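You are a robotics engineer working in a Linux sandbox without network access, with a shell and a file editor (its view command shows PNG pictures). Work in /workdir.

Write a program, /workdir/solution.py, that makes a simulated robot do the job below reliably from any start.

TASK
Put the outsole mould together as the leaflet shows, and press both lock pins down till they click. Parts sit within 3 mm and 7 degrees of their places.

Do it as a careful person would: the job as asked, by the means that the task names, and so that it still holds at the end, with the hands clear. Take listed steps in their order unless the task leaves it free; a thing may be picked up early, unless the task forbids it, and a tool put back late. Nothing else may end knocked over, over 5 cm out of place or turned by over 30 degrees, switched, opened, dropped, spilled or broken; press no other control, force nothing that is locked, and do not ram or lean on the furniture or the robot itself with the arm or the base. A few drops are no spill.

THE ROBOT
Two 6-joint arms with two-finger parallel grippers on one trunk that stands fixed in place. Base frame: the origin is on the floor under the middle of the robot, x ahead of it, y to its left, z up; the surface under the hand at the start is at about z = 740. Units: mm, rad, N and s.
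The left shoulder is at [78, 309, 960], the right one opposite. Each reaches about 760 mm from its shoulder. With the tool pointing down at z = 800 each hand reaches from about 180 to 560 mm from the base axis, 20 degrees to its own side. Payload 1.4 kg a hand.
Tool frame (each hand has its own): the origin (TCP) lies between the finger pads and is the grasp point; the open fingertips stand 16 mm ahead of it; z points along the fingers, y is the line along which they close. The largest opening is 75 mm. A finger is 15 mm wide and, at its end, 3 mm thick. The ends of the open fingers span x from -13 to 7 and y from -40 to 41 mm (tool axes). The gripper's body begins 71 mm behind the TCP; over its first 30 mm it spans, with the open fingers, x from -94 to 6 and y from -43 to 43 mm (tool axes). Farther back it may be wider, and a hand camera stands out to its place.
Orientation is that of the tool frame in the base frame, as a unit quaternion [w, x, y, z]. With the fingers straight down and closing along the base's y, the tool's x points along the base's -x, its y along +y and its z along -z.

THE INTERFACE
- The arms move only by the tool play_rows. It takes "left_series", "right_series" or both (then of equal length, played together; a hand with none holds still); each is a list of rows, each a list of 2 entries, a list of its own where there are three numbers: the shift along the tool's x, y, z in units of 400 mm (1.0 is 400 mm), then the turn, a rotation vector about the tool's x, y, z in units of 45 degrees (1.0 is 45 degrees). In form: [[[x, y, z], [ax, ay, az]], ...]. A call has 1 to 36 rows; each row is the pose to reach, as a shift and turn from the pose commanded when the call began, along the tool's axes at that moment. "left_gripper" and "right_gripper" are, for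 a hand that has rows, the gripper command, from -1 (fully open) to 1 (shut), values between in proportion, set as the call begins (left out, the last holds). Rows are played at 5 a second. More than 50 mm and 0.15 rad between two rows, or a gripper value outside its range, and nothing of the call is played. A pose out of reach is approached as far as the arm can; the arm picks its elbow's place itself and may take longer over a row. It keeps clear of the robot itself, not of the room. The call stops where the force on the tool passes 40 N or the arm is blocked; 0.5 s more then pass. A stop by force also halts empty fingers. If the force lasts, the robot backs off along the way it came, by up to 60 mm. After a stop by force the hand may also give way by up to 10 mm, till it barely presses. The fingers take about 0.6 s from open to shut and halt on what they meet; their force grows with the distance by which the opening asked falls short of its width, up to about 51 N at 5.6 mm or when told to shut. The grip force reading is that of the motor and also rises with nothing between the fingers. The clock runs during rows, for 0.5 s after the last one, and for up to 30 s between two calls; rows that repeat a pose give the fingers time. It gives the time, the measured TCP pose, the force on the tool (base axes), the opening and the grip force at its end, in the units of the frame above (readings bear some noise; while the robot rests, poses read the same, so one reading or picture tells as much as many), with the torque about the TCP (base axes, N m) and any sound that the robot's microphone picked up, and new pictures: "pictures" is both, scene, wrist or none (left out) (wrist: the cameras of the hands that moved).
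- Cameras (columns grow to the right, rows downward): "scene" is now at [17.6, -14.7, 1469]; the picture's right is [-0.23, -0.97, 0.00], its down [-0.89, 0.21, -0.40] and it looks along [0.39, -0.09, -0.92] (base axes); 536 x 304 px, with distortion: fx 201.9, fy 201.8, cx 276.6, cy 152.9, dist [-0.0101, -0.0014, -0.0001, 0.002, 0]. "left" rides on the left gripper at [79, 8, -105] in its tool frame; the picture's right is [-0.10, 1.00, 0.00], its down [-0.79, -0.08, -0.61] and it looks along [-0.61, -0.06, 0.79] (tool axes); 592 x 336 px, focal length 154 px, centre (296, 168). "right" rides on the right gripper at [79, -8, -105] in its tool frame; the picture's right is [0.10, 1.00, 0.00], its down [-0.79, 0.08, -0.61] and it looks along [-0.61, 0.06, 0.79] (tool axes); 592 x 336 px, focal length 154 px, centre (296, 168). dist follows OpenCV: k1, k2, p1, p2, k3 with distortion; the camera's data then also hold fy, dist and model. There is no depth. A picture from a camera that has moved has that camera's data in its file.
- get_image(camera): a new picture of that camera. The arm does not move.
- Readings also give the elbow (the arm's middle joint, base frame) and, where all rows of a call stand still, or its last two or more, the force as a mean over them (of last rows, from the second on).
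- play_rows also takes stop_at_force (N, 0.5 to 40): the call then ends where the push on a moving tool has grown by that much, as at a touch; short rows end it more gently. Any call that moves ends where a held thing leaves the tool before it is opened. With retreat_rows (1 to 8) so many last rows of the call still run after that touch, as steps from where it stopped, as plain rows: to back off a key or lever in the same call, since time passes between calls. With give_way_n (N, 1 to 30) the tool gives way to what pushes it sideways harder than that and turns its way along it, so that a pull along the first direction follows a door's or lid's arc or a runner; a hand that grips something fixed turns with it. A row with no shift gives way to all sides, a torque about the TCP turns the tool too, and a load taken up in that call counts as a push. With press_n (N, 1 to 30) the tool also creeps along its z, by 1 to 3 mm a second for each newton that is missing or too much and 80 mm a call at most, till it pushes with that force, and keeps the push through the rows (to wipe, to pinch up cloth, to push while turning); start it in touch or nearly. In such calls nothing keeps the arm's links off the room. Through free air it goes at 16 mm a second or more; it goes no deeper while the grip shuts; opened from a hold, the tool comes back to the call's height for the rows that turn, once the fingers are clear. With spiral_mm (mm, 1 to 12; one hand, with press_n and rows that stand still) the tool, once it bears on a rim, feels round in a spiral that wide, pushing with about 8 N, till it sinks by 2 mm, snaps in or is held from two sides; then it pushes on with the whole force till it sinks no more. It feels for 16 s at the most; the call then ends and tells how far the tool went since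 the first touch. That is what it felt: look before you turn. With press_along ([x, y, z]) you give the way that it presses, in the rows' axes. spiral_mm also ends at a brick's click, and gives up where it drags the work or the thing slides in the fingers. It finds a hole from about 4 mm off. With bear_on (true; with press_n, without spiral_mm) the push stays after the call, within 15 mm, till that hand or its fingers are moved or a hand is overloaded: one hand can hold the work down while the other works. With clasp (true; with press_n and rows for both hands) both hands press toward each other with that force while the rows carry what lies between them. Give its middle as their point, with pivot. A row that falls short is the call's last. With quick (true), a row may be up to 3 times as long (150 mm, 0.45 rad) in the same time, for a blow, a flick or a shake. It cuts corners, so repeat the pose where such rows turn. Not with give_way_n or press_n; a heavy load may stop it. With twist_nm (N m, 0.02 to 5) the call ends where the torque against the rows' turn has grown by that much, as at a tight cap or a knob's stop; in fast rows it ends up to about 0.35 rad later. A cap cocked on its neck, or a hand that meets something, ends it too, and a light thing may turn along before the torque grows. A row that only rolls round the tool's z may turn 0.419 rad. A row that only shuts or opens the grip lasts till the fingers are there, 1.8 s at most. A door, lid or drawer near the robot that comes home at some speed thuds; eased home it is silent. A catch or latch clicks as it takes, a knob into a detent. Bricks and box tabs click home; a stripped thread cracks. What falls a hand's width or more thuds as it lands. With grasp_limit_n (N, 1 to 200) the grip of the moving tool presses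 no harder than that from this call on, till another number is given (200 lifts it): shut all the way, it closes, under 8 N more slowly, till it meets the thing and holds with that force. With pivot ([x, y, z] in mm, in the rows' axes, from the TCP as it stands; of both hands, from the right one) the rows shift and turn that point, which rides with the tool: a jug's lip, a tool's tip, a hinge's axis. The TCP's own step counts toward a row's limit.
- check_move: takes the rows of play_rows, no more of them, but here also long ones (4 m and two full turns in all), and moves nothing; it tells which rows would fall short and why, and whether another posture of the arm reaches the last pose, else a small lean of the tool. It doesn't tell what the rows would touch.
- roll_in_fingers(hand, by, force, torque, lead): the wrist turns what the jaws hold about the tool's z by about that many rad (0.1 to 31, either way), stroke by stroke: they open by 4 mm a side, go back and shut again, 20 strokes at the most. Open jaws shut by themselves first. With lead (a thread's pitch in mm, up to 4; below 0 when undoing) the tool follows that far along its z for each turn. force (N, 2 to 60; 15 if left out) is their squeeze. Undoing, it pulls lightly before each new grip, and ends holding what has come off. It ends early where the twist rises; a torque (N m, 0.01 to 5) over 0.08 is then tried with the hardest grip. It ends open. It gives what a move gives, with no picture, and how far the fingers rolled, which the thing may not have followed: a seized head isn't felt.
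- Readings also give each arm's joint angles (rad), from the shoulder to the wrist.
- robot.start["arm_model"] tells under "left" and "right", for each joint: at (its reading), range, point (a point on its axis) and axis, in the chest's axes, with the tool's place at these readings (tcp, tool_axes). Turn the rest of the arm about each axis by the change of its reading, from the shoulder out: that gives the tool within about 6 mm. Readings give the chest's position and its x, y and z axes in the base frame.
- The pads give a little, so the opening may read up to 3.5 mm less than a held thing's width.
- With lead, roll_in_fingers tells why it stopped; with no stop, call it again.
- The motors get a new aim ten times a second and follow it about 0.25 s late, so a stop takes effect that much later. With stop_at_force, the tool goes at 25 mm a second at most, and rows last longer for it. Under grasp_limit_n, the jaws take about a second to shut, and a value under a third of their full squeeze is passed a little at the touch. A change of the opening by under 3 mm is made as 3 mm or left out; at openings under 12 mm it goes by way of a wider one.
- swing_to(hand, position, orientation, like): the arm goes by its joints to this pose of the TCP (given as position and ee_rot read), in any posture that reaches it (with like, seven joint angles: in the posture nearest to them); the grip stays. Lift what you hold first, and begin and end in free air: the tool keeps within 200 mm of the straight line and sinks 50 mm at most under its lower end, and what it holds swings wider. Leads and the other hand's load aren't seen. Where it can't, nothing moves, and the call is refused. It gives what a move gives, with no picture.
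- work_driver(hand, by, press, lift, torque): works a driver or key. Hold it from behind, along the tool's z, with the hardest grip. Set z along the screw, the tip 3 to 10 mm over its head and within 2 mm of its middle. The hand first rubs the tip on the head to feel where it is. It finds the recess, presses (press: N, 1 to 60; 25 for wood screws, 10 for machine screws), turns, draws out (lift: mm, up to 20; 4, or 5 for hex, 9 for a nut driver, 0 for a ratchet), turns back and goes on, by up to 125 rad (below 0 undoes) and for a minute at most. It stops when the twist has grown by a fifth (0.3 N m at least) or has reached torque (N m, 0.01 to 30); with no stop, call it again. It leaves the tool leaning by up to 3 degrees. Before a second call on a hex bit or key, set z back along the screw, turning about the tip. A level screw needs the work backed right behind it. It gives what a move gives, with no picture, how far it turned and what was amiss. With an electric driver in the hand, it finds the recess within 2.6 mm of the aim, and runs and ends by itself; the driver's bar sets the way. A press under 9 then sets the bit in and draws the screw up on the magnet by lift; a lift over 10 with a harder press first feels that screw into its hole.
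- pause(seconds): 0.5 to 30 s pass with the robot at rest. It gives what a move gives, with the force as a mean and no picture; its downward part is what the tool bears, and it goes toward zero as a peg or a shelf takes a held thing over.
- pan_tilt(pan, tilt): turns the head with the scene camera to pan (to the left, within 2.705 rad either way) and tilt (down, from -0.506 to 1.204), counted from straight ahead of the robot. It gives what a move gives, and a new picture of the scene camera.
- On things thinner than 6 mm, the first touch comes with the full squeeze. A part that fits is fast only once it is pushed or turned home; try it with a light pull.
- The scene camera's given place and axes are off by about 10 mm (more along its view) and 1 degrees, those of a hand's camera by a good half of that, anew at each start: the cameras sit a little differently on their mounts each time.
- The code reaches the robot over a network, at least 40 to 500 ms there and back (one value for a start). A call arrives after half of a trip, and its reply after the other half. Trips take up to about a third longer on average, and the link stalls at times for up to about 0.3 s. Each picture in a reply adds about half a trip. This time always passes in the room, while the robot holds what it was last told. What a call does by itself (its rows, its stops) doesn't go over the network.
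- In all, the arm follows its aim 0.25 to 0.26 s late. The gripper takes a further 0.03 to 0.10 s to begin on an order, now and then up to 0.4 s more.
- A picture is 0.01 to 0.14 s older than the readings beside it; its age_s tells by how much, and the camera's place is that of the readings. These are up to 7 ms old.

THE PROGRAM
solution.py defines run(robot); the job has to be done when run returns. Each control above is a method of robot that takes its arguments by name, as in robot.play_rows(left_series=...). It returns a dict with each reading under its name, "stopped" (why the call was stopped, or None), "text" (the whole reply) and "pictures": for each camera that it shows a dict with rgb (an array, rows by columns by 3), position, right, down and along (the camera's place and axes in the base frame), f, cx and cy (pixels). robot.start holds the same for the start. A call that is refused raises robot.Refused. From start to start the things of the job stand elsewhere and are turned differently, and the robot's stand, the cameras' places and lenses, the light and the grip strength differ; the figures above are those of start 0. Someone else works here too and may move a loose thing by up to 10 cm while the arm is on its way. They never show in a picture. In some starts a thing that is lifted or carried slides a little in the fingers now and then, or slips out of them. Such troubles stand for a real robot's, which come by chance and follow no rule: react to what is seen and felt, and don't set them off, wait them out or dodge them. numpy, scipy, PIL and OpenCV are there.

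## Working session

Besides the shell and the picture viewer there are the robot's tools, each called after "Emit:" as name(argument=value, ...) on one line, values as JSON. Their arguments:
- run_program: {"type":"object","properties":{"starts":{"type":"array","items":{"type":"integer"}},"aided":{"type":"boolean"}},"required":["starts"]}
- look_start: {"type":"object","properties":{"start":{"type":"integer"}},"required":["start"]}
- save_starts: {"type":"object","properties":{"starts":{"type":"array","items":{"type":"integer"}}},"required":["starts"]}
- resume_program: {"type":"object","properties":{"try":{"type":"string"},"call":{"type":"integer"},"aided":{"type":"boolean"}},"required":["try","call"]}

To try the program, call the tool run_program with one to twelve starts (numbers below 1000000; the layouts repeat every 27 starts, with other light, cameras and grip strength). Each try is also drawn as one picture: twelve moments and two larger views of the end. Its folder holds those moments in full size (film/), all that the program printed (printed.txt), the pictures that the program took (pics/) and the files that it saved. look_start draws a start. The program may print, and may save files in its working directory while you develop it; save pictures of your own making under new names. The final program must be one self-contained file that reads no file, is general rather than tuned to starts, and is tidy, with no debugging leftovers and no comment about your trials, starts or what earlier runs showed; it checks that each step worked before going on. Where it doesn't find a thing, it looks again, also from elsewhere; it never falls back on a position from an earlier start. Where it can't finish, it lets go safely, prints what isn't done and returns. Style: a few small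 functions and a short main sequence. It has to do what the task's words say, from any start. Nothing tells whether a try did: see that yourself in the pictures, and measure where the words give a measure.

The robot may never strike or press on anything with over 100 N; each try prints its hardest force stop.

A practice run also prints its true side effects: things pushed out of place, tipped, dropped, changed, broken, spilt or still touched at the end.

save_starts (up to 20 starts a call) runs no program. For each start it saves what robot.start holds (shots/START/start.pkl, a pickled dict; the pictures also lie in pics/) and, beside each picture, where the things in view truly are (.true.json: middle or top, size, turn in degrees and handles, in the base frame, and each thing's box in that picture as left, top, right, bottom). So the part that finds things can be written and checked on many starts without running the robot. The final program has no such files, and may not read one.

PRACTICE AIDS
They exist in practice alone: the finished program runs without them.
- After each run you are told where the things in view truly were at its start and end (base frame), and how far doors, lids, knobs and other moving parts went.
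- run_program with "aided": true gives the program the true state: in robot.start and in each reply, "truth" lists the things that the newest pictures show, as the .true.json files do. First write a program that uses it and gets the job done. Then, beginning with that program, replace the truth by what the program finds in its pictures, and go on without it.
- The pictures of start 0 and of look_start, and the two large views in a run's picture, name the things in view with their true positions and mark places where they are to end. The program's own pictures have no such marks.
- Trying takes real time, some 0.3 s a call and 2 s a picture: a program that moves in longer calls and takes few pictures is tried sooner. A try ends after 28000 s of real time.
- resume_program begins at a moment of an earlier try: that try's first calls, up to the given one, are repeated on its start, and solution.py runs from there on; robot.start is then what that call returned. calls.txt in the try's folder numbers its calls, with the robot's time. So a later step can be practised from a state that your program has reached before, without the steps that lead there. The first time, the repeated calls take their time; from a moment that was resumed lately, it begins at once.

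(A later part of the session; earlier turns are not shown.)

```bash
cd /workdir; cat src/80_skills.py
```

```text
# ---------------------------------------------------------------- picking and fitting

# A seat is a place on another part. The part meets it entry mm higher up. half is half the width of
# what goes in, or below zero that of a hole which goes over a peg. Along x, apart points away from a
# neighbour, and snug to the end of the pocket against which the part is to lie. A lock pin's place is
# where its lock stops it until it is pressed.
Seat = collections.namedtuple('Seat', 'name on place entry half apart snug', defaults=(0, 0))
SEATS = [
    Seat('stamp', 'base', (STAMP_X, 0, 15.5), 7.5, 5.6),
    Seat('arch', 'base', (np.mean(PLATE_X['arch']), 0, POCKET_FLOOR), 13.5, -6.8),
    Seat('heel', 'base', (np.mean(PLATE_X['heel']), 0, POCKET_FLOOR), 5, 22, -1, -1),
    Seat('ball', 'base', (np.mean(PLATE_X['ball']), 0, POCKET_FLOOR), 5, 28, 1),
    Seat('toe', 'base', (np.mean(PLATE_X['toe']), 0, POCKET_FLOOR), 5, 28, 1, 1),
    Seat('filler', 'heel', (0, 0, 16), 8, -3.2, 0, -1),
    Seat('guide pin', 'base', (GUIDE_X, 0, 12), 16, 4.9),
    Seat('guide pin', 'base', (-GUIDE_X, 0, 12), 16, 4.9),
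    Seat('frame', 'base', (0, 0, BASE_TOP), 40, -5.6),
    Seat('lid', 'base', (0, 0, 50), 18, -5.6),
    Seat('bush', 'lid', (BUSH_X, 0, 0.5), 7.5, 4.8),
    Seat('vent', 'lid', (VENT_X[1], 0, 0.5), 7.5, 3.1),
    Seat('vent', 'lid', (VENT_X[0], 0, 0.5), 7.5, 3.1),
    Seat('lock pin', 'lid', (LOCK_X, 0, -7), 15, 3.4),
    Seat('lock pin', 'lid', (-LOCK_X, 0, -7), 15, 3.4)]
STOPPED_TIP, LOCKED_TIP = 35, 16
ALONG_X, ALONG_Y = np.eye(3)[:2]
AT_GRIP = np.array([0.5, 0.4, 0.3, 0.7 * DEG, 0.7 * DEG, 2 * DEG])
IN_HAND = np.array([0.1, 0.1, 0.1, 0.3 * DEG, 0.1 * DEG, 0.2 * DEG])
AT_RELEASE = np.array([1.5, 1.5, 2, 2.5 * DEG, 2.5 * DEG, 1.5 * DEG])
IN_SEAT = np.array([0.6, 0.6, 0.2, 0.003, 0.003, 0.006])
IN_PLAY = np.array([1, 1, 0.1, 0.002, 0.002, 0.008])
PUSH = 3.5


def entering(seat, goal, way, lean, shift):
    """The pose of a part that leans towards a way with its low edge at the seat's mouth, shifted from there."""
    pivot = goal[:3, 3] + seat.half * way + seat.entry * UP
    return pose(pivot + shift, rotation(np.cross(UP, way) * lean)) @ pose(-pivot) @ raised(goal, seat.entry)


def view_line(tool):
    """The level direction in which the hand's camera looks."""
    return unit(np.cross(tool[:3, 1], UP))


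def clicked(sounds):
    return 'snap' in sounds or 'click' in sounds


class Fitter(Cell):
    """Picks parts up and fits them."""

    def __init__(self, robot):
        super().__init__(robot)
        self.fitted, self.locked, self.origin = {}, set(), None

    def place_of(self, seat):
        return self.named(seat.on)[0].pose @ pose(seat.place)

    def goal_of(self, seat, stance):
        return pose(self.place_of(seat)[:3, 3], stance[:3, :3])

    def loosen(self):
        """Allows for the play that the lid, with all that is in it, has on the guide pins."""
        for seat, thing in self.fitted.items():
            if 'lid' in (seat.name, seat.on):
                self.doubt(thing, IN_PLAY)

    def home_in(self, arm, target, tolerance, looks=3):
        """Moves and looks until the tool stands this near to the pose that target gives."""
        def miss():
            return norm(twist_between(arm.tool(), target())[:3] * (1, 1, 0.4))

        for _ in range(looks):
            for _ in range(4):
                arm.glide(target())
                if miss() < tolerance or miss() > 9:
                    break
            self.look(arm)
            if miss() < tolerance + 0.5:
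                break
        if miss() > 6:
            raise Trouble(f'something is in the way of the {arm.name} hand')

    def pick(self, thing, hold):
        arm, turn = hold.arm, inverse(thing.pose) @ hold.start

        def tool(height):
            return raised(thing.pose @ turn @ hold.grip, height)

        self.travel(arm, tool(35), hold.opening)
        if self.look(arm).shares[thing] < 0.25:
            self.suspects.add(thing)
            raise Trouble(f'the {thing.name} is not where it was')
        self.home_in(arm, lambda: tool(18), 1.5)
        self.home_in(arm, lambda: tool(0), 1.2, 2)
        arm.squeeze()
        if abs(arm.width + 1 - hold.width) > 4 or arm.width < EMPTY:
            arm.grip(max(arm.width + 10, hold.opening))
            self.doubt(thing, AT_RELEASE)
            raise Trouble(f'the {thing.name} is not between the fingers')
        thing.pose = self.origin = thing.pose @ turn
        self.hand_over(thing, arm)
        off = thing.pose @ hold.grip
        thing.pose = pose((0, -off[1, 3], 0)) @ thing.pose
        self.doubt(thing, AT_GRIP * (1 + 6 * norm(turn[:2, 2])))
        self.look(arm)
        arm.glide(raised(arm.tool(), 30))
        self.check_load(arm)

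    def check_load(self, arm):
        """Sees from each camera at hand whether the held part has slid down or swung between the pads."""
        thing = arm.load
        slide = np.r_[0.4 * arm.tool()[2, :3], 0, 0, 0]
        swing = carried_twist(pose((0, 0, 10)), thing.pose) @ (0, 0, 0, 0, (2 if self.watchers else 0.5) * DEG, 0)
        slip = np.c_[slide, swing, np.diag(IN_HAND)]
        self.doubt(thing, slip)
        view = self.picture((self.watchers or [arm])[0])
        share = self.look(view.arm, view).shares[thing]
        for scale in (4, 12) if 0 <= share < 0.75 else ():
            before = self.covariance.copy()
            self.doubt(thing, scale * slip)
            if self.observe(view, [thing], least=max(0.5, share + 0.2))[1]:
                break
            self.covariance = before
        if self.watchers:
            self.look(arm)

    def ways_in(self, arm, seat, goal):
        """The directions in which the held part may be drawn into its seat, each with its lean; the best first.

        Where the seat is round they lie along the camera's view, in which places are least well known.
        """
        grip, found = inverse(arm.load.pose), []
        line = view_line(goal @ grip) if seat.name in (*ROUND, 'arch') else ALONG_Y

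        def cost(way, lean):
            tools = np.array([entering(seat, goal, way, lean, way * along - 2 * UP) @ grip for along in (-8, 3)])
            return arm.strain(tools).max() - 5 * min(hand_clearance(tools, {arm.width}, self.standing()), 0)

        full = math.copysign(min(12 * DEG, 1.75 / abs(seat.half)), seat.half)
        for way in (line, -line):
            found.append(min(((cost(way, full * share) + 12 * (1 - share), way, full * share) for share in (1, 0.7, 0.4)),
                             key=lambda option: option[0]))
        found.sort(key=lambda option: option[0])
        return [option[1:] for option in found if option[0] <= found[0][0] + 8]

    def hover(self, arm, tool, watched):
        """Brings the held part close over its seat; tool gives the pose for a height over the seat's mouth."""
        self.loosen()
        if norm(twist_between(arm.tool(), tool(12))[:2]) > 25:
            self.travel(arm, tool(28))
            self.check_load(arm)
        if watched:
            self.watch(arm)
        arm.glide(tool(13))
        arm.settle_aim()
        self.check_load(arm)
        self.home_in(arm, lambda: tool(3), 1, 2)

    def feel_in(self, arm, seat, stance, way, lean, aside, watched):
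        """Leans the held part, draws its low edge over the seat until it catches, and rights it."""
        back, apart = -min(abs(seat.half) + 3.5, 8), seat.apart * ALONG_X

        def tool(along, up, leaning=1, gap=0):
            shift = way * along + np.cross(UP, way) * aside + UP * up + apart * gap
            return entering(seat, self.goal_of(seat, stance), way, lean * leaning, shift) @ inverse(arm.load.pose)

        self.hover(arm, lambda up: tool(back, up, gap=4), watched)
        down, drag = -PUSH * UP - 1.5 * apart, 0.6 * PUSH * way
        arm.urge([(tool(back, 2), -apart, 2 + 2 * abs(seat.apart)), (tool(back, -1), down, 3), (tool(3, -2), down + drag, 12)])
        arm.urge([(arm.tool(), down + drag, 1), (tool(0, -3, 0), down + 0.5 * drag, 5), (tool(0, -5, 0), -PUSH * UP, 3)])

    def sink(self, arm, seat, goal):
        """Pushes the held part down into its seat, rocking it where it sticks; tells whether it went in."""
        thing = arm.load

        def offset():
            return thing.where()[:3, 3] - goal[:3, 3]

        def tool(shift, turn=0):
            return pose(shift) @ goal @ pose(axes=rot_z(turn)) @ inverse(thing.pose)

        for _ in range(8):
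            height = offset()[2]
            if norm(offset()[:2]) > 6 or height < 0.5:
                break
            arm.urge([(arm.tool(), -PUSH * UP, 1), (tool(UP * max(height - 12, -2)), -PUSH * UP, 6)])
            if offset()[2] > max(height - 3, 1):
                height = offset()[2]
                arm.urge([(tool(1.5 * way + UP * (height - 1), way[0] * DEG), 2.5 * (way - UP), 4)
                          for way in (ALONG_Y, -ALONG_Y, ALONG_X, -ALONG_X)] + [(tool(UP * (height - 3)), -PUSH * UP, 4)])
                if offset()[2] > height - 3:
                    break
        arm.settle_aim()
        self.check_load(arm)
        return norm(offset()[:2]) < 6 and offset()[2] < max(seat.entry - 10, seat.entry / 2)

    def insert(self, arm, seat, stance):
        """Feels the held part into its seat; the other hand watches the lid, and any part that missed once."""
        ways = itertools.cycle(self.ways_in(arm, seat, stance))
        for attempt, aside in enumerate((0, 0, 0, 1.5, -1.5, -1.5, 1.5)):
            self.feel_in(arm, seat, stance, *next(ways), aside * (not seat.apart), attempt or seat.name == 'lid')
            if self.sink(arm, seat, self.goal_of(seat, stance)):
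                break
            arm.glide(raised(arm.tool(), self.place_of(seat)[2, 3] + seat.entry + 8 - arm.load.where()[2, 3]))
        else:
            raise Trouble(f'the {seat.name} does not go in')
        if seat.snug:
            arm.urge([(arm.tool(), 0 * UP, 1), (pose(3 * seat.snug * ALONG_X) @ arm.tool(), seat.snug * ALONG_X, 4)])
            arm.settle_aim()
        if seat.name == 'lid':
            self.steer(arm, lambda: raised(self.place_of(seat), 3))
            self.set_down(arm, self.place_of(seat), 2)

    def steer(self, arm, target):
        """Moves and looks until the held part stands in the pose that target gives."""
        thing = arm.load
        for _ in range(3):
            arm.glide(target() @ inverse(thing.pose), 4)
            arm.creep(target() @ inverse(thing.pose), 2.5, (0.9, 0.9, 2.5))
            self.check_load(arm)
            miss = twist_between(thing.where(), target())
            if norm(miss[:2]) < 1.5 and norm(miss[3:5]) < 2 * DEG:
                break

    def set_down(self, arm, where, push):
        """Lowers the held part straight down to a pose; gives the height over it at which it was held up."""
        return -arm.creep(where @ inverse(arm.load.pose), push, (9, 9, 0.6))[2]

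    def thread(self, arm, seat, stance):
        """Lowers a part upright into its hole in the lid; a lock pin is then centred over the base's hole.

        Jerking the lid throws the vents out, so a lock pin is left to drop into its lock by itself.
        """
        def standing(spot, tip):
            return pose((*spot[:2], tip), stance[:3, :3])

        def over_hole(tip):
            return standing(self.place_of(seat)[:3, 3], tip)

        self.loosen()
        self.travel(arm, over_hole(LID_TOP + 22) @ inverse(arm.load.pose))
        self.watch(arm)
        self.check_load(arm)
        for _ in range(5):
            self.steer(arm, lambda: over_hole(LID_TOP + 5))
            if self.set_down(arm, over_hole(LID_TOP - 7), 3) < 2.5:
                break
            self.loosen()
        else:
            return self.insert(arm, seat, stance)
        if seat.name == 'lock pin':
            self.steer(arm, lambda: standing(seat.place, LID_TOP - 9))

    def put_down(self, arm, where):
        def tool(height):
            return raised(where, height) @ inverse(arm.load.pose)

        self.travel(arm, tool(20))
        arm.settle_aim()
        self.check_load(arm)
        arm.urge([(tool(0), np.zeros(3), 5), (tool(-1.5), -1.5 * UP, 3)])
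        arm.settle_aim()

    def release(self, arm):
        thing = arm.load
        self.hand_over(thing, None)
        arm.grip(min(arm.width + 8, OPEN))
        self.doubt(thing, AT_RELEASE)
        arm.glide(raised(arm.tool(), 30))
        arm.settle_aim()
        views = [self.look(eye) for eye in (*self.watchers, arm)]
        self.eyes.append((views[-1].camera[:3, 3], thing.top()))
        if 0 <= max(view.shares[thing] for view in views) < 0.3:
            self.fallen.add(thing.name)
            self.suspects.add(thing)

    def recover(self):
        """Gets the working hand empty and clear after a step that failed."""
        arm, thing = self.arm, self.arm.load
        arm.read(arm.robot.pause(seconds=1))
        if thing and arm.width < EMPTY:
            self.hand_over(thing, None)
            self.fallen.add(thing.name)
            self.forget(thing)
        arm.settle_aim()
        arm.glide(raised(arm.tool(), max(110 - arm.tool()[2, 3], 10)))
        if arm.load:
            rest = pose(axes=thing.where()[:3, :3])
            rest = pose(axes=rot_z(heading(rest))) if rest[2, 2] > 0.8 else rest
            spots = list(free_spots(self, thing, raised(rest, -moved(rest, thing.corners)[:, 2].min())))
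            spots = [self.origin] if moved(self.origin, thing.corners)[:, 2].min() < 5 else spots
            if not spots:
                raise Trouble(f'there is no room to put the {thing.name} down')
            self.put_down(arm, min(spots, key=lambda where: arm.strain(where @ inverse(thing.pose))))
            self.release(arm)

    def attempt(self, step, *arguments):
        """Gives the result of a step, or None, with the hand empty and clear again, if it fails."""
        with contextlib.suppress(Trouble):
            return step(*arguments)
        for _ in range(2):
            with contextlib.suppress(Trouble):
                return self.recover()
        return self.recover()

    def plan(self, thing, seat):
        """The hold for the next leg of a part's way to a seat; a like seat or the table may serve for a new grip."""
        start, goal = Site(self, thing, thing.pose), Site(self, thing, self.place_of(seat), seat)
        hold = first_hold(start, [], goal)
        if not hold or hold.cost > 12:
            twins = [Site(self, thing, self.place_of(twin), twin) for twin in SEATS if twin.name == seat.name
                     and twin is not seat and twin not in self.fitted and seat.name in RACK_SEATS]
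            hold = first_hold(start, twins, goal)
            if not hold or seat.name not in RACK_SEATS:
                rest = rests(thing.name)[-1 if thing.name in RACK_SEATS else 0]
                hold = first_hold(start, [Site(self, thing, where) for where in free_spots(self, thing, rest)], goal)
        return hold

    def drag(self, thing):
        """Presses the side of the shut fingertips on a part that no hand can take, and draws it to a better place."""
        def tool(end, height):
            return raised(thing.pose @ end, height)

        arm, shift, *ends = best_stroke(self, thing)
        first, last = inverse(thing.pose) @ ends
        self.travel(arm, tool(first, 25), 0)
        self.look(arm)
        self.home_in(arm, lambda: tool(first, 6), 2)
        down, along = -5 * UP, 2 * unit(shift)
        arm.urge([(tool(first, -2), 0 * UP, 4), (tool(first, -3), down, 3), (tool(last, -3), down + along, 22)])
        arm.settle_aim()
        arm.glide(raised(arm.tool(), 25))
        thing.pose = pose(0.7 * shift) @ thing.pose

    def is_seated(self, thing, seat):
        """Tells whether a part lies in its seat; where it seems not to, it is looked at from further sides."""
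        wide, high, askew = (5, 5.5, 10 * DEG) if thing.name == 'lock pin' else (3.2, 2.2, 6 * DEG)
        self.loosen()
        for _ in range(3):
            self.doubt(thing, ABOUT)
            view = self.look_at(thing.top(), 130 + thing.extent[0] / 2)
            self.reconsider(view, thing, self.place_of(seat))
            twist = twist_between(self.place_of(seat), thing.pose)
            upright = thing.pose[2, 2] > math.cos(askew) and (thing.name in ROUND or abs(twist[5]) < askew)
            if view.shares[thing] > 0.2 and norm(twist[:2]) < wide and twist[2] < high and upright:
                return True
        return False

    def press(self, pin):
        """Presses a lock pin with the shut fingertips, harder and harder; tells whether it is home."""
        def tool(axes, tip):
            return pose((*pin.top()[:2], tip + pin.prisms[0].top) - axes @ FINGERTIP, axes)

        options = [(arm, hand_axes(arm.bearing(pin.pose[:3, 3]), pitch * DEG), pitch)
                   for arm in self.arms for pitch in range(10, 50, 5)]
        arm, axes, _ = min(options, key=lambda option: option[0].strain(tool(option[1], 50)) + option[2] / 5)
        self.travel(arm, tool(axes, pin.pose[2, 3] + 20), 0)
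        arm.settle_aim()
        self.look(arm)
        self.home_in(arm, lambda: tool(axes, pin.pose[2, 3] + 7), 1)
        arm.heard, touch, force = '', tool(axes, pin.pose[2, 3] - 1), np.zeros(3)
        with contextlib.suppress(Trouble):
            arm.urge([(touch, force, 5)])
            while force[2] > -50 and not clicked(arm.heard):
                drift = (arm.tool() - touch)[:3, 3]
                touch, before, force = raised(touch, drift[2]), force, force - 3 * UP - drift * (0.25, 0.25, 0)
                arm.urge([(touch, before, 1), (touch, force, 3)])
            arm.urge([(touch, force, 1), (arm.tool(), 0 * UP, 1 + int(norm(force) / 3))])
        arm.settle_aim()
        arm.glide(tool(axes, 55))
        pin.pose = pose((*pin.pose[:2, 3], LOCKED_TIP if clicked(arm.heard) else STOPPED_TIP))
        self.doubt(pin, 2 * ABOUT)
        self.reconsider(self.look(arm), pin, pose((*pin.pose[:2, 3], LOCKED_TIP)))
        return clicked(arm.heard) or pin.pose[2, 3] < LOCKED_TIP + 2

    def loose(self, names):
        return [thing for thing in self.things if thing.name in names and thing not in self.fitted.values()]

    def locate(self, seat):
        """Finds the part for a seat afresh, as it may have been moved or mistaken for a like one."""
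        def nearest():
            return min(self.loose([seat.name]), key=lambda thing: norm(thing.pose[:2, 3] - self.place_of(seat)[:2, 3]))

        doubtful = self.suspects | ({nearest()} if self.loose([seat.name]) else set())
        for thing in self.loose([seat.name for seat in SEATS]):
            on_table = moved(thing.pose, thing.corners)[:, 2].min() < 5
            if thing in doubtful and on_table or thing in self.suspects and thing.name in self.fallen:
                self.forget(thing)
        self.survey(self.missing)
        for _ in range(3):
            self.survey([seat.name])
            if self.loose([seat.name]):
                return nearest()
            for thing in self.loose(LOOSE['green'] if seat.name in LOOSE['green'] else []):
                self.forget(thing)
        raise Trouble(f'the {seat.name} is not to be found')

    def bring(self, seat):
        """Takes the part for a seat there, or one leg of the way."""
        thing = self.locate(seat)
        hold = self.plan(thing, seat)
        if not hold:
            return self.drag(thing)
        self.pick(thing, hold)
        if hold.seat:
            (self.thread if seat.on == 'lid' else self.insert)(hold.arm, hold.seat, hold.goal)
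        else:
            self.put_down(hold.arm, hold.goal)
        self.release(hold.arm)
        if hold.seat is seat and self.is_seated(thing, seat):
            self.fitted[seat] = thing
            if seat.name != 'lock pin':
                thing.pose = self.place_of(seat)
                self.doubt(thing, IN_SEAT, afresh=True)

    def fit(self, seat):
        for _ in range(8):
            self.attempt(self.bring, seat)
            if seat in self.fitted:
                return
        raise Trouble(f'the {seat.name} is not in its place')

    def mend(self):
        """Looks whether the parts in the lid are still there, and puts back any that was shaken out."""
        for seat in SEATS:
            if seat.on == 'lid' and seat.name != 'lock pin':
                thing = self.fitted[seat]
                if not self.is_seated(thing, seat):
                    self.fallen.add(thing.name)
                    self.forget(self.fitted.pop(seat))
                    self.fit(seat)

    def lock(self, seat):
        for _ in range(3):
            if self.attempt(self.press, self.fitted[seat]):
                return self.locked.add(seat)
        raise Trouble('a lock pin does not click')
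```

```bash
cd /workdir; cat src/50_arm.py src/60_cell.py
```

```text
# ---------------------------------------------------------------- moving an arm

STICKING = np.array([4, 16, 13, 10, 7, 5]) / 1000
STIFFNESS = np.array([80, 80, 80, 10, 10, 10]) * 1000
LEVERS = np.array([450, 450, 350, 240, 170, 100])
OPEN, EMPTY = 75, 1.5
FINGERTIP = np.array([7, 0, 16])
HAND_BALLS = np.array([(0, 0, 0, 20), (-15, 0, -35, 45), (-44, 0, -90, 68), (60, 0, -105, 35), (-44, 0, -160, 55)])


class Arm(ArmModel):
    """Moves an arm in its joints' terms, leading each joint by what its friction holds back."""

    def __init__(self, robot, name):
        super().__init__(name, robot.start)
        self.robot, self.aim, self.heard = robot, self.angles, ''
        self.leads = np.array([-STICKING, STICKING])
        self.rest = np.array([0.6 * self.side, 0, 0.3, 1.2, 0, 0])

    def solve(self, tools):
        """The joint readings at which the tool truly has these poses."""
        angles = joint_angles(inverse(self.root()) @ tools)
        return angles - self.bias(angles if angles.ndim == 1 else self.angles)

    def bearing(self, point):
        """The heading from the shoulder to a point."""
        return math.atan2(*(point - self.root()[:3, 3])[1::-1])

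    def nearest(self, tool):
        return np.clip(self.solve(tool), JOINT_LOW + 0.03, JOINT_HIGH - 0.03)

    def strain(self, tools):
        """How awkward these poses are for the arm; infinite where they are out of reach."""
        angles = self.solve(tools)
        room = np.minimum(angles - JOINT_LOW, JOINT_HIGH - angles)
        stretch = np.maximum(-0.3 - angles[..., 2], 0) / 0.25
        cost = (0.1 / np.maximum(room, 0.01)).sum(-1) + 0.7 * np.square(angles[..., 4:]).sum(-1) + stretch ** 2
        return np.where(room.min(-1) > 0.07, cost, np.inf)

    def balls(self, angles):
        """Rows of middle and radius of balls that take in the hand and the forearm."""
        tool, _, pivots = chain(angles)
        middles = np.vstack([moved(tool, HAND_BALLS[:, :3]), np.linspace(pivots[2], pivots[3], 5)])
        return np.c_[moved(self.root(), middles), np.r_[HAND_BALLS[:, 3], np.full(5, 50)]]

    def gap(self, angles):
        """The room that these joint angles leave to the other arm."""
        mine, theirs = self.balls(angles)[:, None], self.other.balls(self.other.angles)
        return (norm((mine - theirs)[..., :3], axis=2) - (mine + theirs)[..., 3]).min()

    def play(self, aims, width=None, **options):
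        """Plays rows through these joint aims."""
        aims = [aim for start, end in zip([self.aim, *aims], aims) for aim in self.sweep(start, end)]
        while len(aims) > 36:
            self.play(aims[:36], width)
            aims = aims[36:]
        start = inverse(chain(self.aim)[0])
        steps = [start @ chain(aim)[0] for aim in aims]
        options[self.name + '_series'] = [[list(step[:3, 3] / 400), list(rotation_vector(step[:3, :3]) / (45 * DEG))]
                                          for step in steps]
        if width is not None:
            options[self.name + '_gripper'] = float(np.clip(1 - 2 * width / OPEN, -1, 1))
        try:
            reply = self.robot.play_rows(**options)
        except self.robot.Refused as refusal:
            raise Trouble(f'the {self.name} arm refused a move: {refusal}') from None
        self.read(reply)
        self.heard += str(reply.get('heard', ''))
        self.aim = self.angles if reply['stopped'] else np.array(aims[-1])
        if reply['stopped'] or 'out of reach' in reply['text']:
            self.settle_aim()
            raise Trouble(f"the {self.name} arm fell short: {reply['stopped'] or 'out of reach'}")
        if self.load and self.width < EMPTY:
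            raise Trouble(f'the {self.load.name} slipped out of the fingers')
        return reply

    def settle_aim(self):
        """Makes the pose at which the arm stands its commanded pose."""
        tool = self.shoulder @ chain(self.angles)[0]
        turn = np.roll(Rotation.from_matrix(tool[:3, :3]).as_quat(), 1)
        with contextlib.suppress(self.robot.Refused):
            reply = self.robot.swing_to(hand=self.name, position=list(tool[:3, 3]), orientation=list(turn))
            self.aim = self.angles
            self.read(reply)

    def sweep(self, start, end, step=35):
        """Joint aims that lead evenly from start to end."""
        poses = [chain(angles)[0] for angles in np.linspace(start, end, 5)]
        twists = np.array([twist_between(a, b) for a, b in zip(poses, poses[1:])])
        count = 4 * max(norm(twists[:, :3], axis=1).max() / step, norm(twists[:, 3:], axis=1).max() / 0.12)
        return list(np.linspace(start, end, int(count) + 2)[1:])

    def line(self, start, end, step):
        """Joint aims that keep the tool on the straight line between two poses."""
        twist = twist_between(start, end)
        count = int(max(norm(twist[:3]) / step, norm(twist[3:]) / 0.07)) + 1
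        return [self.nearest(nudged(start, twist * (k + 1) / count)) for k in range(count)]

    def loading(self, angles, force, point):
        """How far the aims must lead the joints for a point of the hand to exert this force."""
        push = force @ self.root()[:3, :3]
        return np.r_[push, np.cross(chain(angles)[0][:3, :3] @ point, push)] @ jacobian(angles) / STIFFNESS

    def led(self, path):
        """The aims that lead each joint along a path against its friction and the load, and the share of each lead."""
        def carrying(angles):
            return self.loading(angles, self.load.weight * UP, self.load.pose[:3, 3]) if self.load else 0

        low, high = self.leads
        share, aims = np.clip((self.aim - self.angles - carrying(self.angles) - low) / (high - low), 0, 1), []
        for last, angles in zip([self.angles, *path], path):
            share = np.clip(share + (angles - last) * LEVERS, 0, 1)
            aims.append(angles + carrying(angles) + low + share * (high - low))
        return aims, share

    def follow(self, path, width=None):
        """Moves along a path through free air and learns the leads from what is missing at its end."""
        aims, share = self.led(path + path[-1:])
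        self.play(aims, width)
        missing = path[-1] - self.angles
        if np.abs(missing).max() < 0.025:
            self.leads += 0.3 * np.clip(missing, -0.01, 0.01) * [share == 0, share == 1]
            self.leads = np.clip(self.leads, np.outer((-2, 0.1), STICKING), np.outer((-0.1, 2), STICKING))

    def glide(self, tool, step=8):
        self.follow(self.line(self.tool(), tool, step))

    def creep(self, tool, push, tolerances):
        """Brings the load to its place in a tool pose in small steps, over it first and then down; gives what is left.

        Where it is held up, it pushes harder and harder until it has reached the given push.
        """
        def way(to):
            return (to @ self.load.pose - self.load.where())[:3, 3]

        force, nearest = np.zeros(3), norm(way(tool) / tolerances)
        for _ in range(24):
            if norm(way(tool) / tolerances) < 1 or norm(force) > push:
                break
            step = raised(tool, max(-way(tool)[2] - 2, 0))
            self.urge([(step, force, 1)] * 2)
            if norm(way(tool) / tolerances) < nearest - 0.6 / min(tolerances):
                force, nearest = force / 2, norm(way(tool) / tolerances)
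            else:
                force = force + push / 5.5 * unit(way(step))
        left = way(tool)
        self.settle_aim()
        return left

    def urge(self, steps):
        """Goes through steps of (tool pose, force, rows), loading the joints so that the load or fingertip pushes thus."""
        path, loads, start, before = [], [], self.tool(), np.zeros(3)
        point = self.load.pose[:3, 3] if self.load else FINGERTIP
        for tool, force, rows in steps:
            for share in np.arange(1, rows + 1) / rows:
                path.append(self.nearest(nudged(start, twist_between(start, tool) * share)))
                loads.append(self.loading(path[-1], before + (force - before) * share, point))
            start, before = tool, force
        return self.play(list(np.add(self.led(path)[0], loads)))

    def grip(self, width):
        self.play([self.aim] * 5, width)

    def squeeze(self):
        """Shuts the fingers gently before it shuts them hard, as a blow can fling a tapering part away."""
        self.settle_aim()
        for limit, rows in ((15, 7), (200, 3)):
            self.play([self.aim] * rows, 0, grasp_limit_n=limit)


# ---------------------------------------------------------------- keeping clear of things

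@functools.lru_cache(maxsize=None)
def gripper_points(width):
    """Rows of a point on the hand, in the tool's frame, and the room that it needs."""
    points = []
    for z in (16, 13, 9, 4, -3, -11, -22, -34, -45, -56):
        back = np.interp(z, (-56, -34, 13, 16), (-55, -42.6, -12.8, -8))
        thick = np.interp(z, (-50, -11, 14), (24, 7.4, 3.1))
        room = np.interp(z, (-56, 13), (6, 1))
        for x in np.linspace(back, 7, int((7 - back) / 8) + 2):
            points += [(x, side * (width / 2 + y), z, room) for side in (-1, 1) for y in (0, thick)]
    points += [(x, y, z, 8) for x in np.linspace(-94, 6, 8) for y in np.linspace(-43, 43, 7) for z in (-71, -101)]
    points += [(x, y, -105, 24) for x in (25, 50, 79) for y in (-14, 14)]
    return np.array(points + [(-44, 0, -135, 50), (-44, 0, -175, 60)])


def clearance(points, room, things):
    """The least spare room between these points and the table or any of the things."""
    least = (points[..., 2] - room).min()
    room = np.broadcast_to(room, points.shape[:-1])
    for thing in things:
        local = moved(inverse(thing.pose), points)
        near = (np.abs(local - thing.middle) < thing.extent + room[..., None] + 25).all(-1)
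        if near.any():
            least = min(least, *((prism.distance(local[near]) - room[near]).min() for prism in thing.prisms))
    return least


def hand_clearance(tools, widths, things):
    points = np.vstack([gripper_points(round(width)) for width in widths])
    return clearance(np.array([moved(tool, points[:, :3]) for tool in tools]), points[:, 3], things)


# ---------------------------------------------------------------- looking and finding

LOOSE = {'green': ['heel', 'arch', 'ball', 'toe'], 'pale': ['frame', 'lid'], 'brown': ['stocked rack', 'filler'],
         'yellow': ['stamp', 'bush'], 'red': ['lock pin'], 'copper': ['vent'], 'steel': ['guide pin']}
SURVEY = [(-300, -80), (-400, -170), (-380, 100), (-200, 110), (-100, -170),
          (220, -140), (380, -50), (280, 110), (60, 90)]
ON_TABLE = np.array([3, 3, 0.2, 0.003, 0.003, 0.08])
IN_RACK = np.array([2, 2, 0.5, 0.01, 0.01, 0])
ABOUT = np.array([1, 1, 1, 1.5 * DEG, 1.5 * DEG, 1 * DEG])
ON_A_PART = np.array([3, 3, 2.5, 0.12, 0.12, 0.08])


def looking(point, distance, yaw, pitch):
    """The tool's pose and the camera's place for a look at a point just beyond the fingers."""
    axes = hand_axes(yaw, pitch)
    eye = point - axes @ (-0.29, 0, 0.956) * distance
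    return pose(eye - axes @ (79, 0, -105), axes), eye


class Cell(World):
    """The robot at the table: it travels, looks and finds the parts."""

    def __init__(self, robot):
        super().__init__([Arm(robot, 'right'), Arm(robot, 'left')])
        self.arm, self.watchers, self.eyes, self.leads = self.arms[0], [], [], []
        self.missing = [*LOOSE['green'], *LOOSE['pale'], *LOOSE['brown'], 'stamp', 'lock pin', 'lock pin']
        self.fallen, self.suspects = set(), set()
        self.add('next workplace', pose((-645, 0, 0)), np.zeros(6))

    def named(self, name):
        return [thing for thing in self.things if thing.name == name]

    def standing(self, but=None):
        return [thing for thing in self.things if not thing.holder and thing is not but]

    def obstacles(self, arm):
        load = arm.other.load
        return self.standing() + ([Thing(load.name, load.where())] if load else [])

    def path_clearance(self, arm, path, width):
        tools = [arm.root() @ chain(angles + arm.bias(arm.angles))[0] for angles in path]
        needed = min(15, arm.gap(arm.angles) - 5)
        least = min(hand_clearance(tools, {width, arm.width}, self.obstacles(arm)),
                    *(tool[2, 3] - 50 for tool in tools), *(arm.gap(angles) - needed for angles in path))
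        if arm.load:
            points = np.array([moved(tool @ arm.load.pose, arm.load.corners[::3]) for tool in tools])
            least = min(least, clearance(points, np.array(3), self.standing()))
        return least

    def travel(self, arm, tool, width=None):
        """Takes a hand to a pose, after the other hand has made room."""
        self.park(arm.other)
        self.arm, self.watchers = arm, []
        self.route(arm, tool, width)

    def route(self, arm, tool, width=None):
        """Goes up, across and down to a pose, no higher than is needed to keep clear of everything."""
        start, routes = arm.tool(), []
        for height, pull in itertools.product((0, 20, 45, 75, 110, 150), (0, 0.3, 0.7)):
            level = max(start[2, 3], tool[2, 3]) + height
            above = [raised(end, level - end[2, 3]) for end in (start, tool)]
            first, last = (arm.nearest(end) for end in above)
            middle = (first + last) / 2
            middle[1:4] += pull * (arm.rest - middle)[1:4]
            path = [first] + arm.sweep(first, middle, 12) + arm.sweep(middle, last, 12)
            routes.append((self.path_clearance(arm, path, width or arm.width), above, first, middle, last))
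            if routes[-1][0] > 22:
                break
        room, above, first, middle, last = max(routes, key=lambda route: route[0] - route[1][0][2, 3] / 50)
        if room < 0:
            raise Trouble(f'the {arm.name} hand has no free way')
        arm.follow([*arm.line(start, above[0], 20), first, *arm.sweep(first, middle), *arm.sweep(middle, last), last,
                    last, *arm.line(above[1], tool, 12)], width)

    def park(self, arm):
        if norm(arm.angles - arm.rest) > 0.1:
            self.route(arm, arm.tool(arm.rest))

    def picture(self, arm):
        reply = arm.play([arm.aim], pictures='wrist')
        self.age(arm)
        return View(arm, reply['pictures'][arm.name])

    def look(self, arm, view=None):
        """Takes a picture and fits to it all that is known and near."""
        view = view or self.picture(arm)
        things = [thing for thing in self.things if thing.prisms[0].tone
                  and norm(thing.where()[:3, 3] - view.camera[:3, 3]) < 300 + 2 * thing.extent[0]]
        view.shares = dict.fromkeys(self.things, -1)
        if things:
            shares, kept = self.observe(view, things, least=0.62)
            if not kept:
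                self.doubt((arm, 'wobble'), 3 * ARM_ERRORS['wobble'])
                shares, _ = self.observe(view, things)
            view.shares.update(zip(things, shares))
        for thing, share in view.shares.items():
            if share > 0.5:
                self.suspects.discard(thing)
            elif 0 <= share < 0.15:
                self.suspects.add(thing)
        return view

    def reconsider(self, view, thing, where):
        """Takes a thing to stand at another pose if that fits the picture better."""
        before = thing.pose, self.covariance.copy()
        thing.pose = where
        self.doubt(thing, ABOUT, afresh=True)
        (share,), kept = self.observe(view, [thing], least=max(view.shares[thing] + 0.1, 0.3))
        if kept:
            view.shares[thing] = share
        else:
            thing.pose, self.covariance = before

    def look_at(self, point, distance, arms=None):
        """Looks at a point from the best place near this distance, and not from where it did lately."""
        point, options = np.array(point, float), []
        for arm in arms or self.arms:
            for turn, pitch, farther in itertools.product((0, -25, 25, -55, 55), range(-30, 51, 10), (0, 40, 100, 180)):
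                tool, eye = looking(point, distance + farther, arm.bearing(point) + turn * DEG, pitch * DEG)
                again = sum(max(0.8 - norm(unit(eye - point) - unit(before - point)), 0)
                            for before, aim in self.eyes[-12:] if norm(point - aim) < 30)
                cost = farther / 50 + ((pitch + 10) / 35) ** 2 + (arm is not self.arm) + 6 * again
                options.append((cost + arm.strain(tool), arm, tool, eye))
        round_it = point + np.array([(0, 0, 0), (22, 0, -6), (-22, 0, -6), (0, 22, -6), (0, -22, -6)])
        others = [thing for thing in self.standing() if clearance(point[None] * (1, 1, 0) + 15 * UP, np.zeros(1), [thing]) > 0]
        options = [(cost + hidden(round_it, eye, others) @ (6, 1, 1, 1, 1), arm, tool, eye)
                   for cost, arm, tool, eye in sorted(options, key=lambda option: option[0])[:120] if cost < np.inf]
        for _, arm, tool, eye in sorted(options, key=lambda option: option[0]):
            if hand_clearance([tool], {OPEN}, self.standing()) > 12:
                self.eyes.append((eye, point))
                self.travel(arm, tool, OPEN)
                return self.look(arm)
        raise Trouble('no hand can look there')

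    def watch(self, arm):
        """Sends the other hand to look at this one's load from the side, until one of them travels."""
        watcher, point, options = arm.other, arm.load.where()[:3, 3], []
        if self.watchers:
            return
        for distance, turn, pitch in itertools.product(range(230, 351, 30), range(-40, 41, 10), range(20, 61, 10)):
            tool = looking(point, distance, watcher.bearing(point) + turn * DEG, pitch * DEG)[0]
            cost = watcher.strain(tool) + 12 * (tool[:3, 1] @ arm.tool()[:3, 1]) ** 2 - 6 * tool[2, 2] + distance / 15
            if cost < np.inf:
                room = min(hand_clearance([tool], {0}, self.obstacles(watcher)), watcher.gap(watcher.solve(tool)) - 10)
                options.append((cost + max(32 - room, 0), tool))
        for _, tool in sorted(options, key=lambda option: option[0])[:3]:
            with contextlib.suppress(Trouble):
                self.route(watcher, tool, 0)
                self.watchers = [watcher]
                return
        self.park(watcher)

    def find_mould(self, arm):
        """Finds the fixed base and learns the arm's errors from a few views of it."""
        for aside in (0, 60, -60):
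            self.travel(arm, pose((-40 * arm.side + aside, -100, 240), hand_axes((90 - 15 * arm.side) * DEG, 15 * DEG)))
            view = self.picture(arm)
            if self.find_fingers(view) > 0.5 and self.find_base(view):
                break
        else:
            raise Trouble(f'the {arm.name} camera does not find the base')
        views = []
        for x, y, z, yaw, pitch in ((20, -100, 190, 15, 40), (100, -70, 150, -15, 20), (110, -130, 130, 55, 25),
                                    (40, -110, 120, 0, 30)):
            tool = pose((-arm.side * x, y, z), hand_axes((90 - arm.side * yaw) * DEG, pitch * DEG))
            if arm.strain(tool) < np.inf:
                self.travel(arm, tool)
                views.append(self.picture(arm))
                self.observe(views[-1], [self.base, None])
        return views

    def find_leaflet(self, views):
        turns = np.arange(-24, 25) * DEG
        score, foot = views[0].search('leaflet foot', pose((0, 160, 0)), (0, 160), 160, turns, [self.base], views[1:])[0]
        if score < 0.1:
            raise Trouble('the leaflet is not to be seen')
        self.add('leaflet', foot @ pose(axes=rot_x(75 * DEG)), np.zeros(6))

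    def get_ready(self):
        """Finds the mould with each hand, what stands in the way, and the parts."""
        right, left = self.arms
        views = self.find_mould(right)
        self.add('robot', right.root() @ inverse(right.shoulder), np.zeros(6))
        self.find_leaflet(views + self.find_mould(left))
        self.survey(self.missing)

    def recognise(self, view, names, spot, radius):
        """The name and pose of the part that fits best near the spot, if any does."""
        fits = [(1.05, None, None)]
        for name in set(names):
            for rest in rests(name)[:1 + (name in self.fallen)]:
                turns = [0] if name in ROUND and rest[2, 2] > 0.5 else np.arange(0, 360, 5) * DEG
                matches = view.search(name, pose(spot) @ rest, spot, radius, turns, self.standing())
                for _ in range(4):
                    if matches and matches[0][0] > 0.15:
                        score, where = matches[0]
                        thing = self.add(name, where, ON_A_PART if spot[2] else ON_TABLE)
                        fits.append((min(0.25 + score / 2, 0.65) + self.observe(view, [thing], least=2)[0][0], name, where))
                        self.remove(thing)
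                        matches = [match for match in matches if norm(twist_between(where, match[1])[3:]) > 0.6]
        return max(fits, key=lambda fit: fit[0])[1:]

    def forget(self, thing):
        """Counts a part as missing, to be looked for first where it was."""
        self.note(moved(thing.where(), thing.middle)[:2], [thing.name], 300 if thing.extent[0] > 100 else 160)
        self.missing.append(thing.name)
        self.remove(thing)

    def note(self, spot, names, distance):
        self.leads.append({'spot': spot, 'names': names, 'distance': distance, 'looks': 0})

    def stock_rack(self, view, where):
        """Expects the small parts in the rack's seats; the rack counts as found only if the bush is seen there."""
        things = [self.add('rack', where, ON_TABLE)]
        self.observe(view, things)
        for name, seats in RACK_SEATS.items():
            depth = 20 if name == 'guide pin' else 7
            things += [self.add(name, things[0].pose @ pose((x, 0, RACK_TOP - depth)), IN_RACK) for x in seats]
        if self.observe(view, self.named('bush'))[0][0] < 0.45:
            self.missing.append('stocked rack')
            for thing in things:
                self.remove(thing)

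    def ground(self, view, spot):
        """The point on top of a thing, or on the table, on which a part lies that appears at this spot."""
        for height in range(LID_TOP, 0, -1):
            point = np.c_[view.shadow(np.array([(*spot, 8)]), height + 8), height]
            if clearance(point - 0.5 * UP, np.zeros(1), self.standing()) < 0:
                return point[0]
        return np.r_[spot, 0]

    def follow_blobs(self, view, aim):
        """Recognises the missing things that are near enough in this view, and notes the rest for a closer look."""
        for tone, kinds in LOOSE.items():
            blobs = view.blobs(tone, self.standing()) if set(kinds) & set(self.missing) else []
            for area, spot in sorted(blobs, key=lambda blob: -blob[0]):
                names = [name for name in kinds if (name in self.missing or tone == 'green')
                         and 0.25 < area / cv2.contourArea(np.float32(SHAPES[name][0].outline)) < 12]
                if clearance(np.array([(*spot, 9)]), np.array(8), self.standing()) < 0:
                    names = [name for name in names if name in self.fallen]
                if not set(names) & set(self.missing):
                    continue
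                large = area > 2500 and tone != 'green'
                ground = self.ground(view, spot) if set(names) & self.fallen else np.r_[spot, 0]
                spot = ground[:2]
                near = norm(ground - view.camera[:3, 3]) < (380 if large else 230) or norm(spot - aim) < 25
                name, where = self.recognise(view, names, ground, 60 if large else 16) if near else (None, None)
                if name in self.missing:
                    self.missing.remove(name)
                    if name == 'stocked rack':
                        self.stock_rack(view, where)
                    else:
                        self.observe(view, [self.add(name, where, ON_A_PART if ground[2] else ON_TABLE)])
                if (not name or name in self.missing) and all(norm(spot - lead['spot']) > 25 for lead in self.leads):
                    self.note(spot, names, 300 if large else 160)

    def survey(self, wanted):
        """Looks over the table until none of the wanted parts is missing; tells whether that came about."""
        spots = list(SURVEY)
        while set(wanted) & set(self.missing):
            leads = [lead for lead in self.leads if lead['looks'] < 3 and set(lead['names']) & set(self.missing) & set(wanted)
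                     and (lead['distance'] > 200 or self.named('rack'))
                     and all(norm(lead['spot'] - moved(thing.pose, thing.middle)[:2]) > 20 for thing in self.standing())]
            if leads:
                lead = min(leads, key=lambda lead: 1000 * lead['looks'] + norm(lead['spot'] - self.arm.tool()[:2, 3]))
                lead['looks'] += 1
                spot, distance = lead['spot'], lead['distance']
            elif spots:
                spot, distance = np.array(spots.pop(0)), 280
            else:
                break
            try:
                self.follow_blobs(self.look_at((*spot, 12), distance), spot)
            except Trouble:
                continue
        self.leads = []
        return not set(wanted) & set(self.missing)
```

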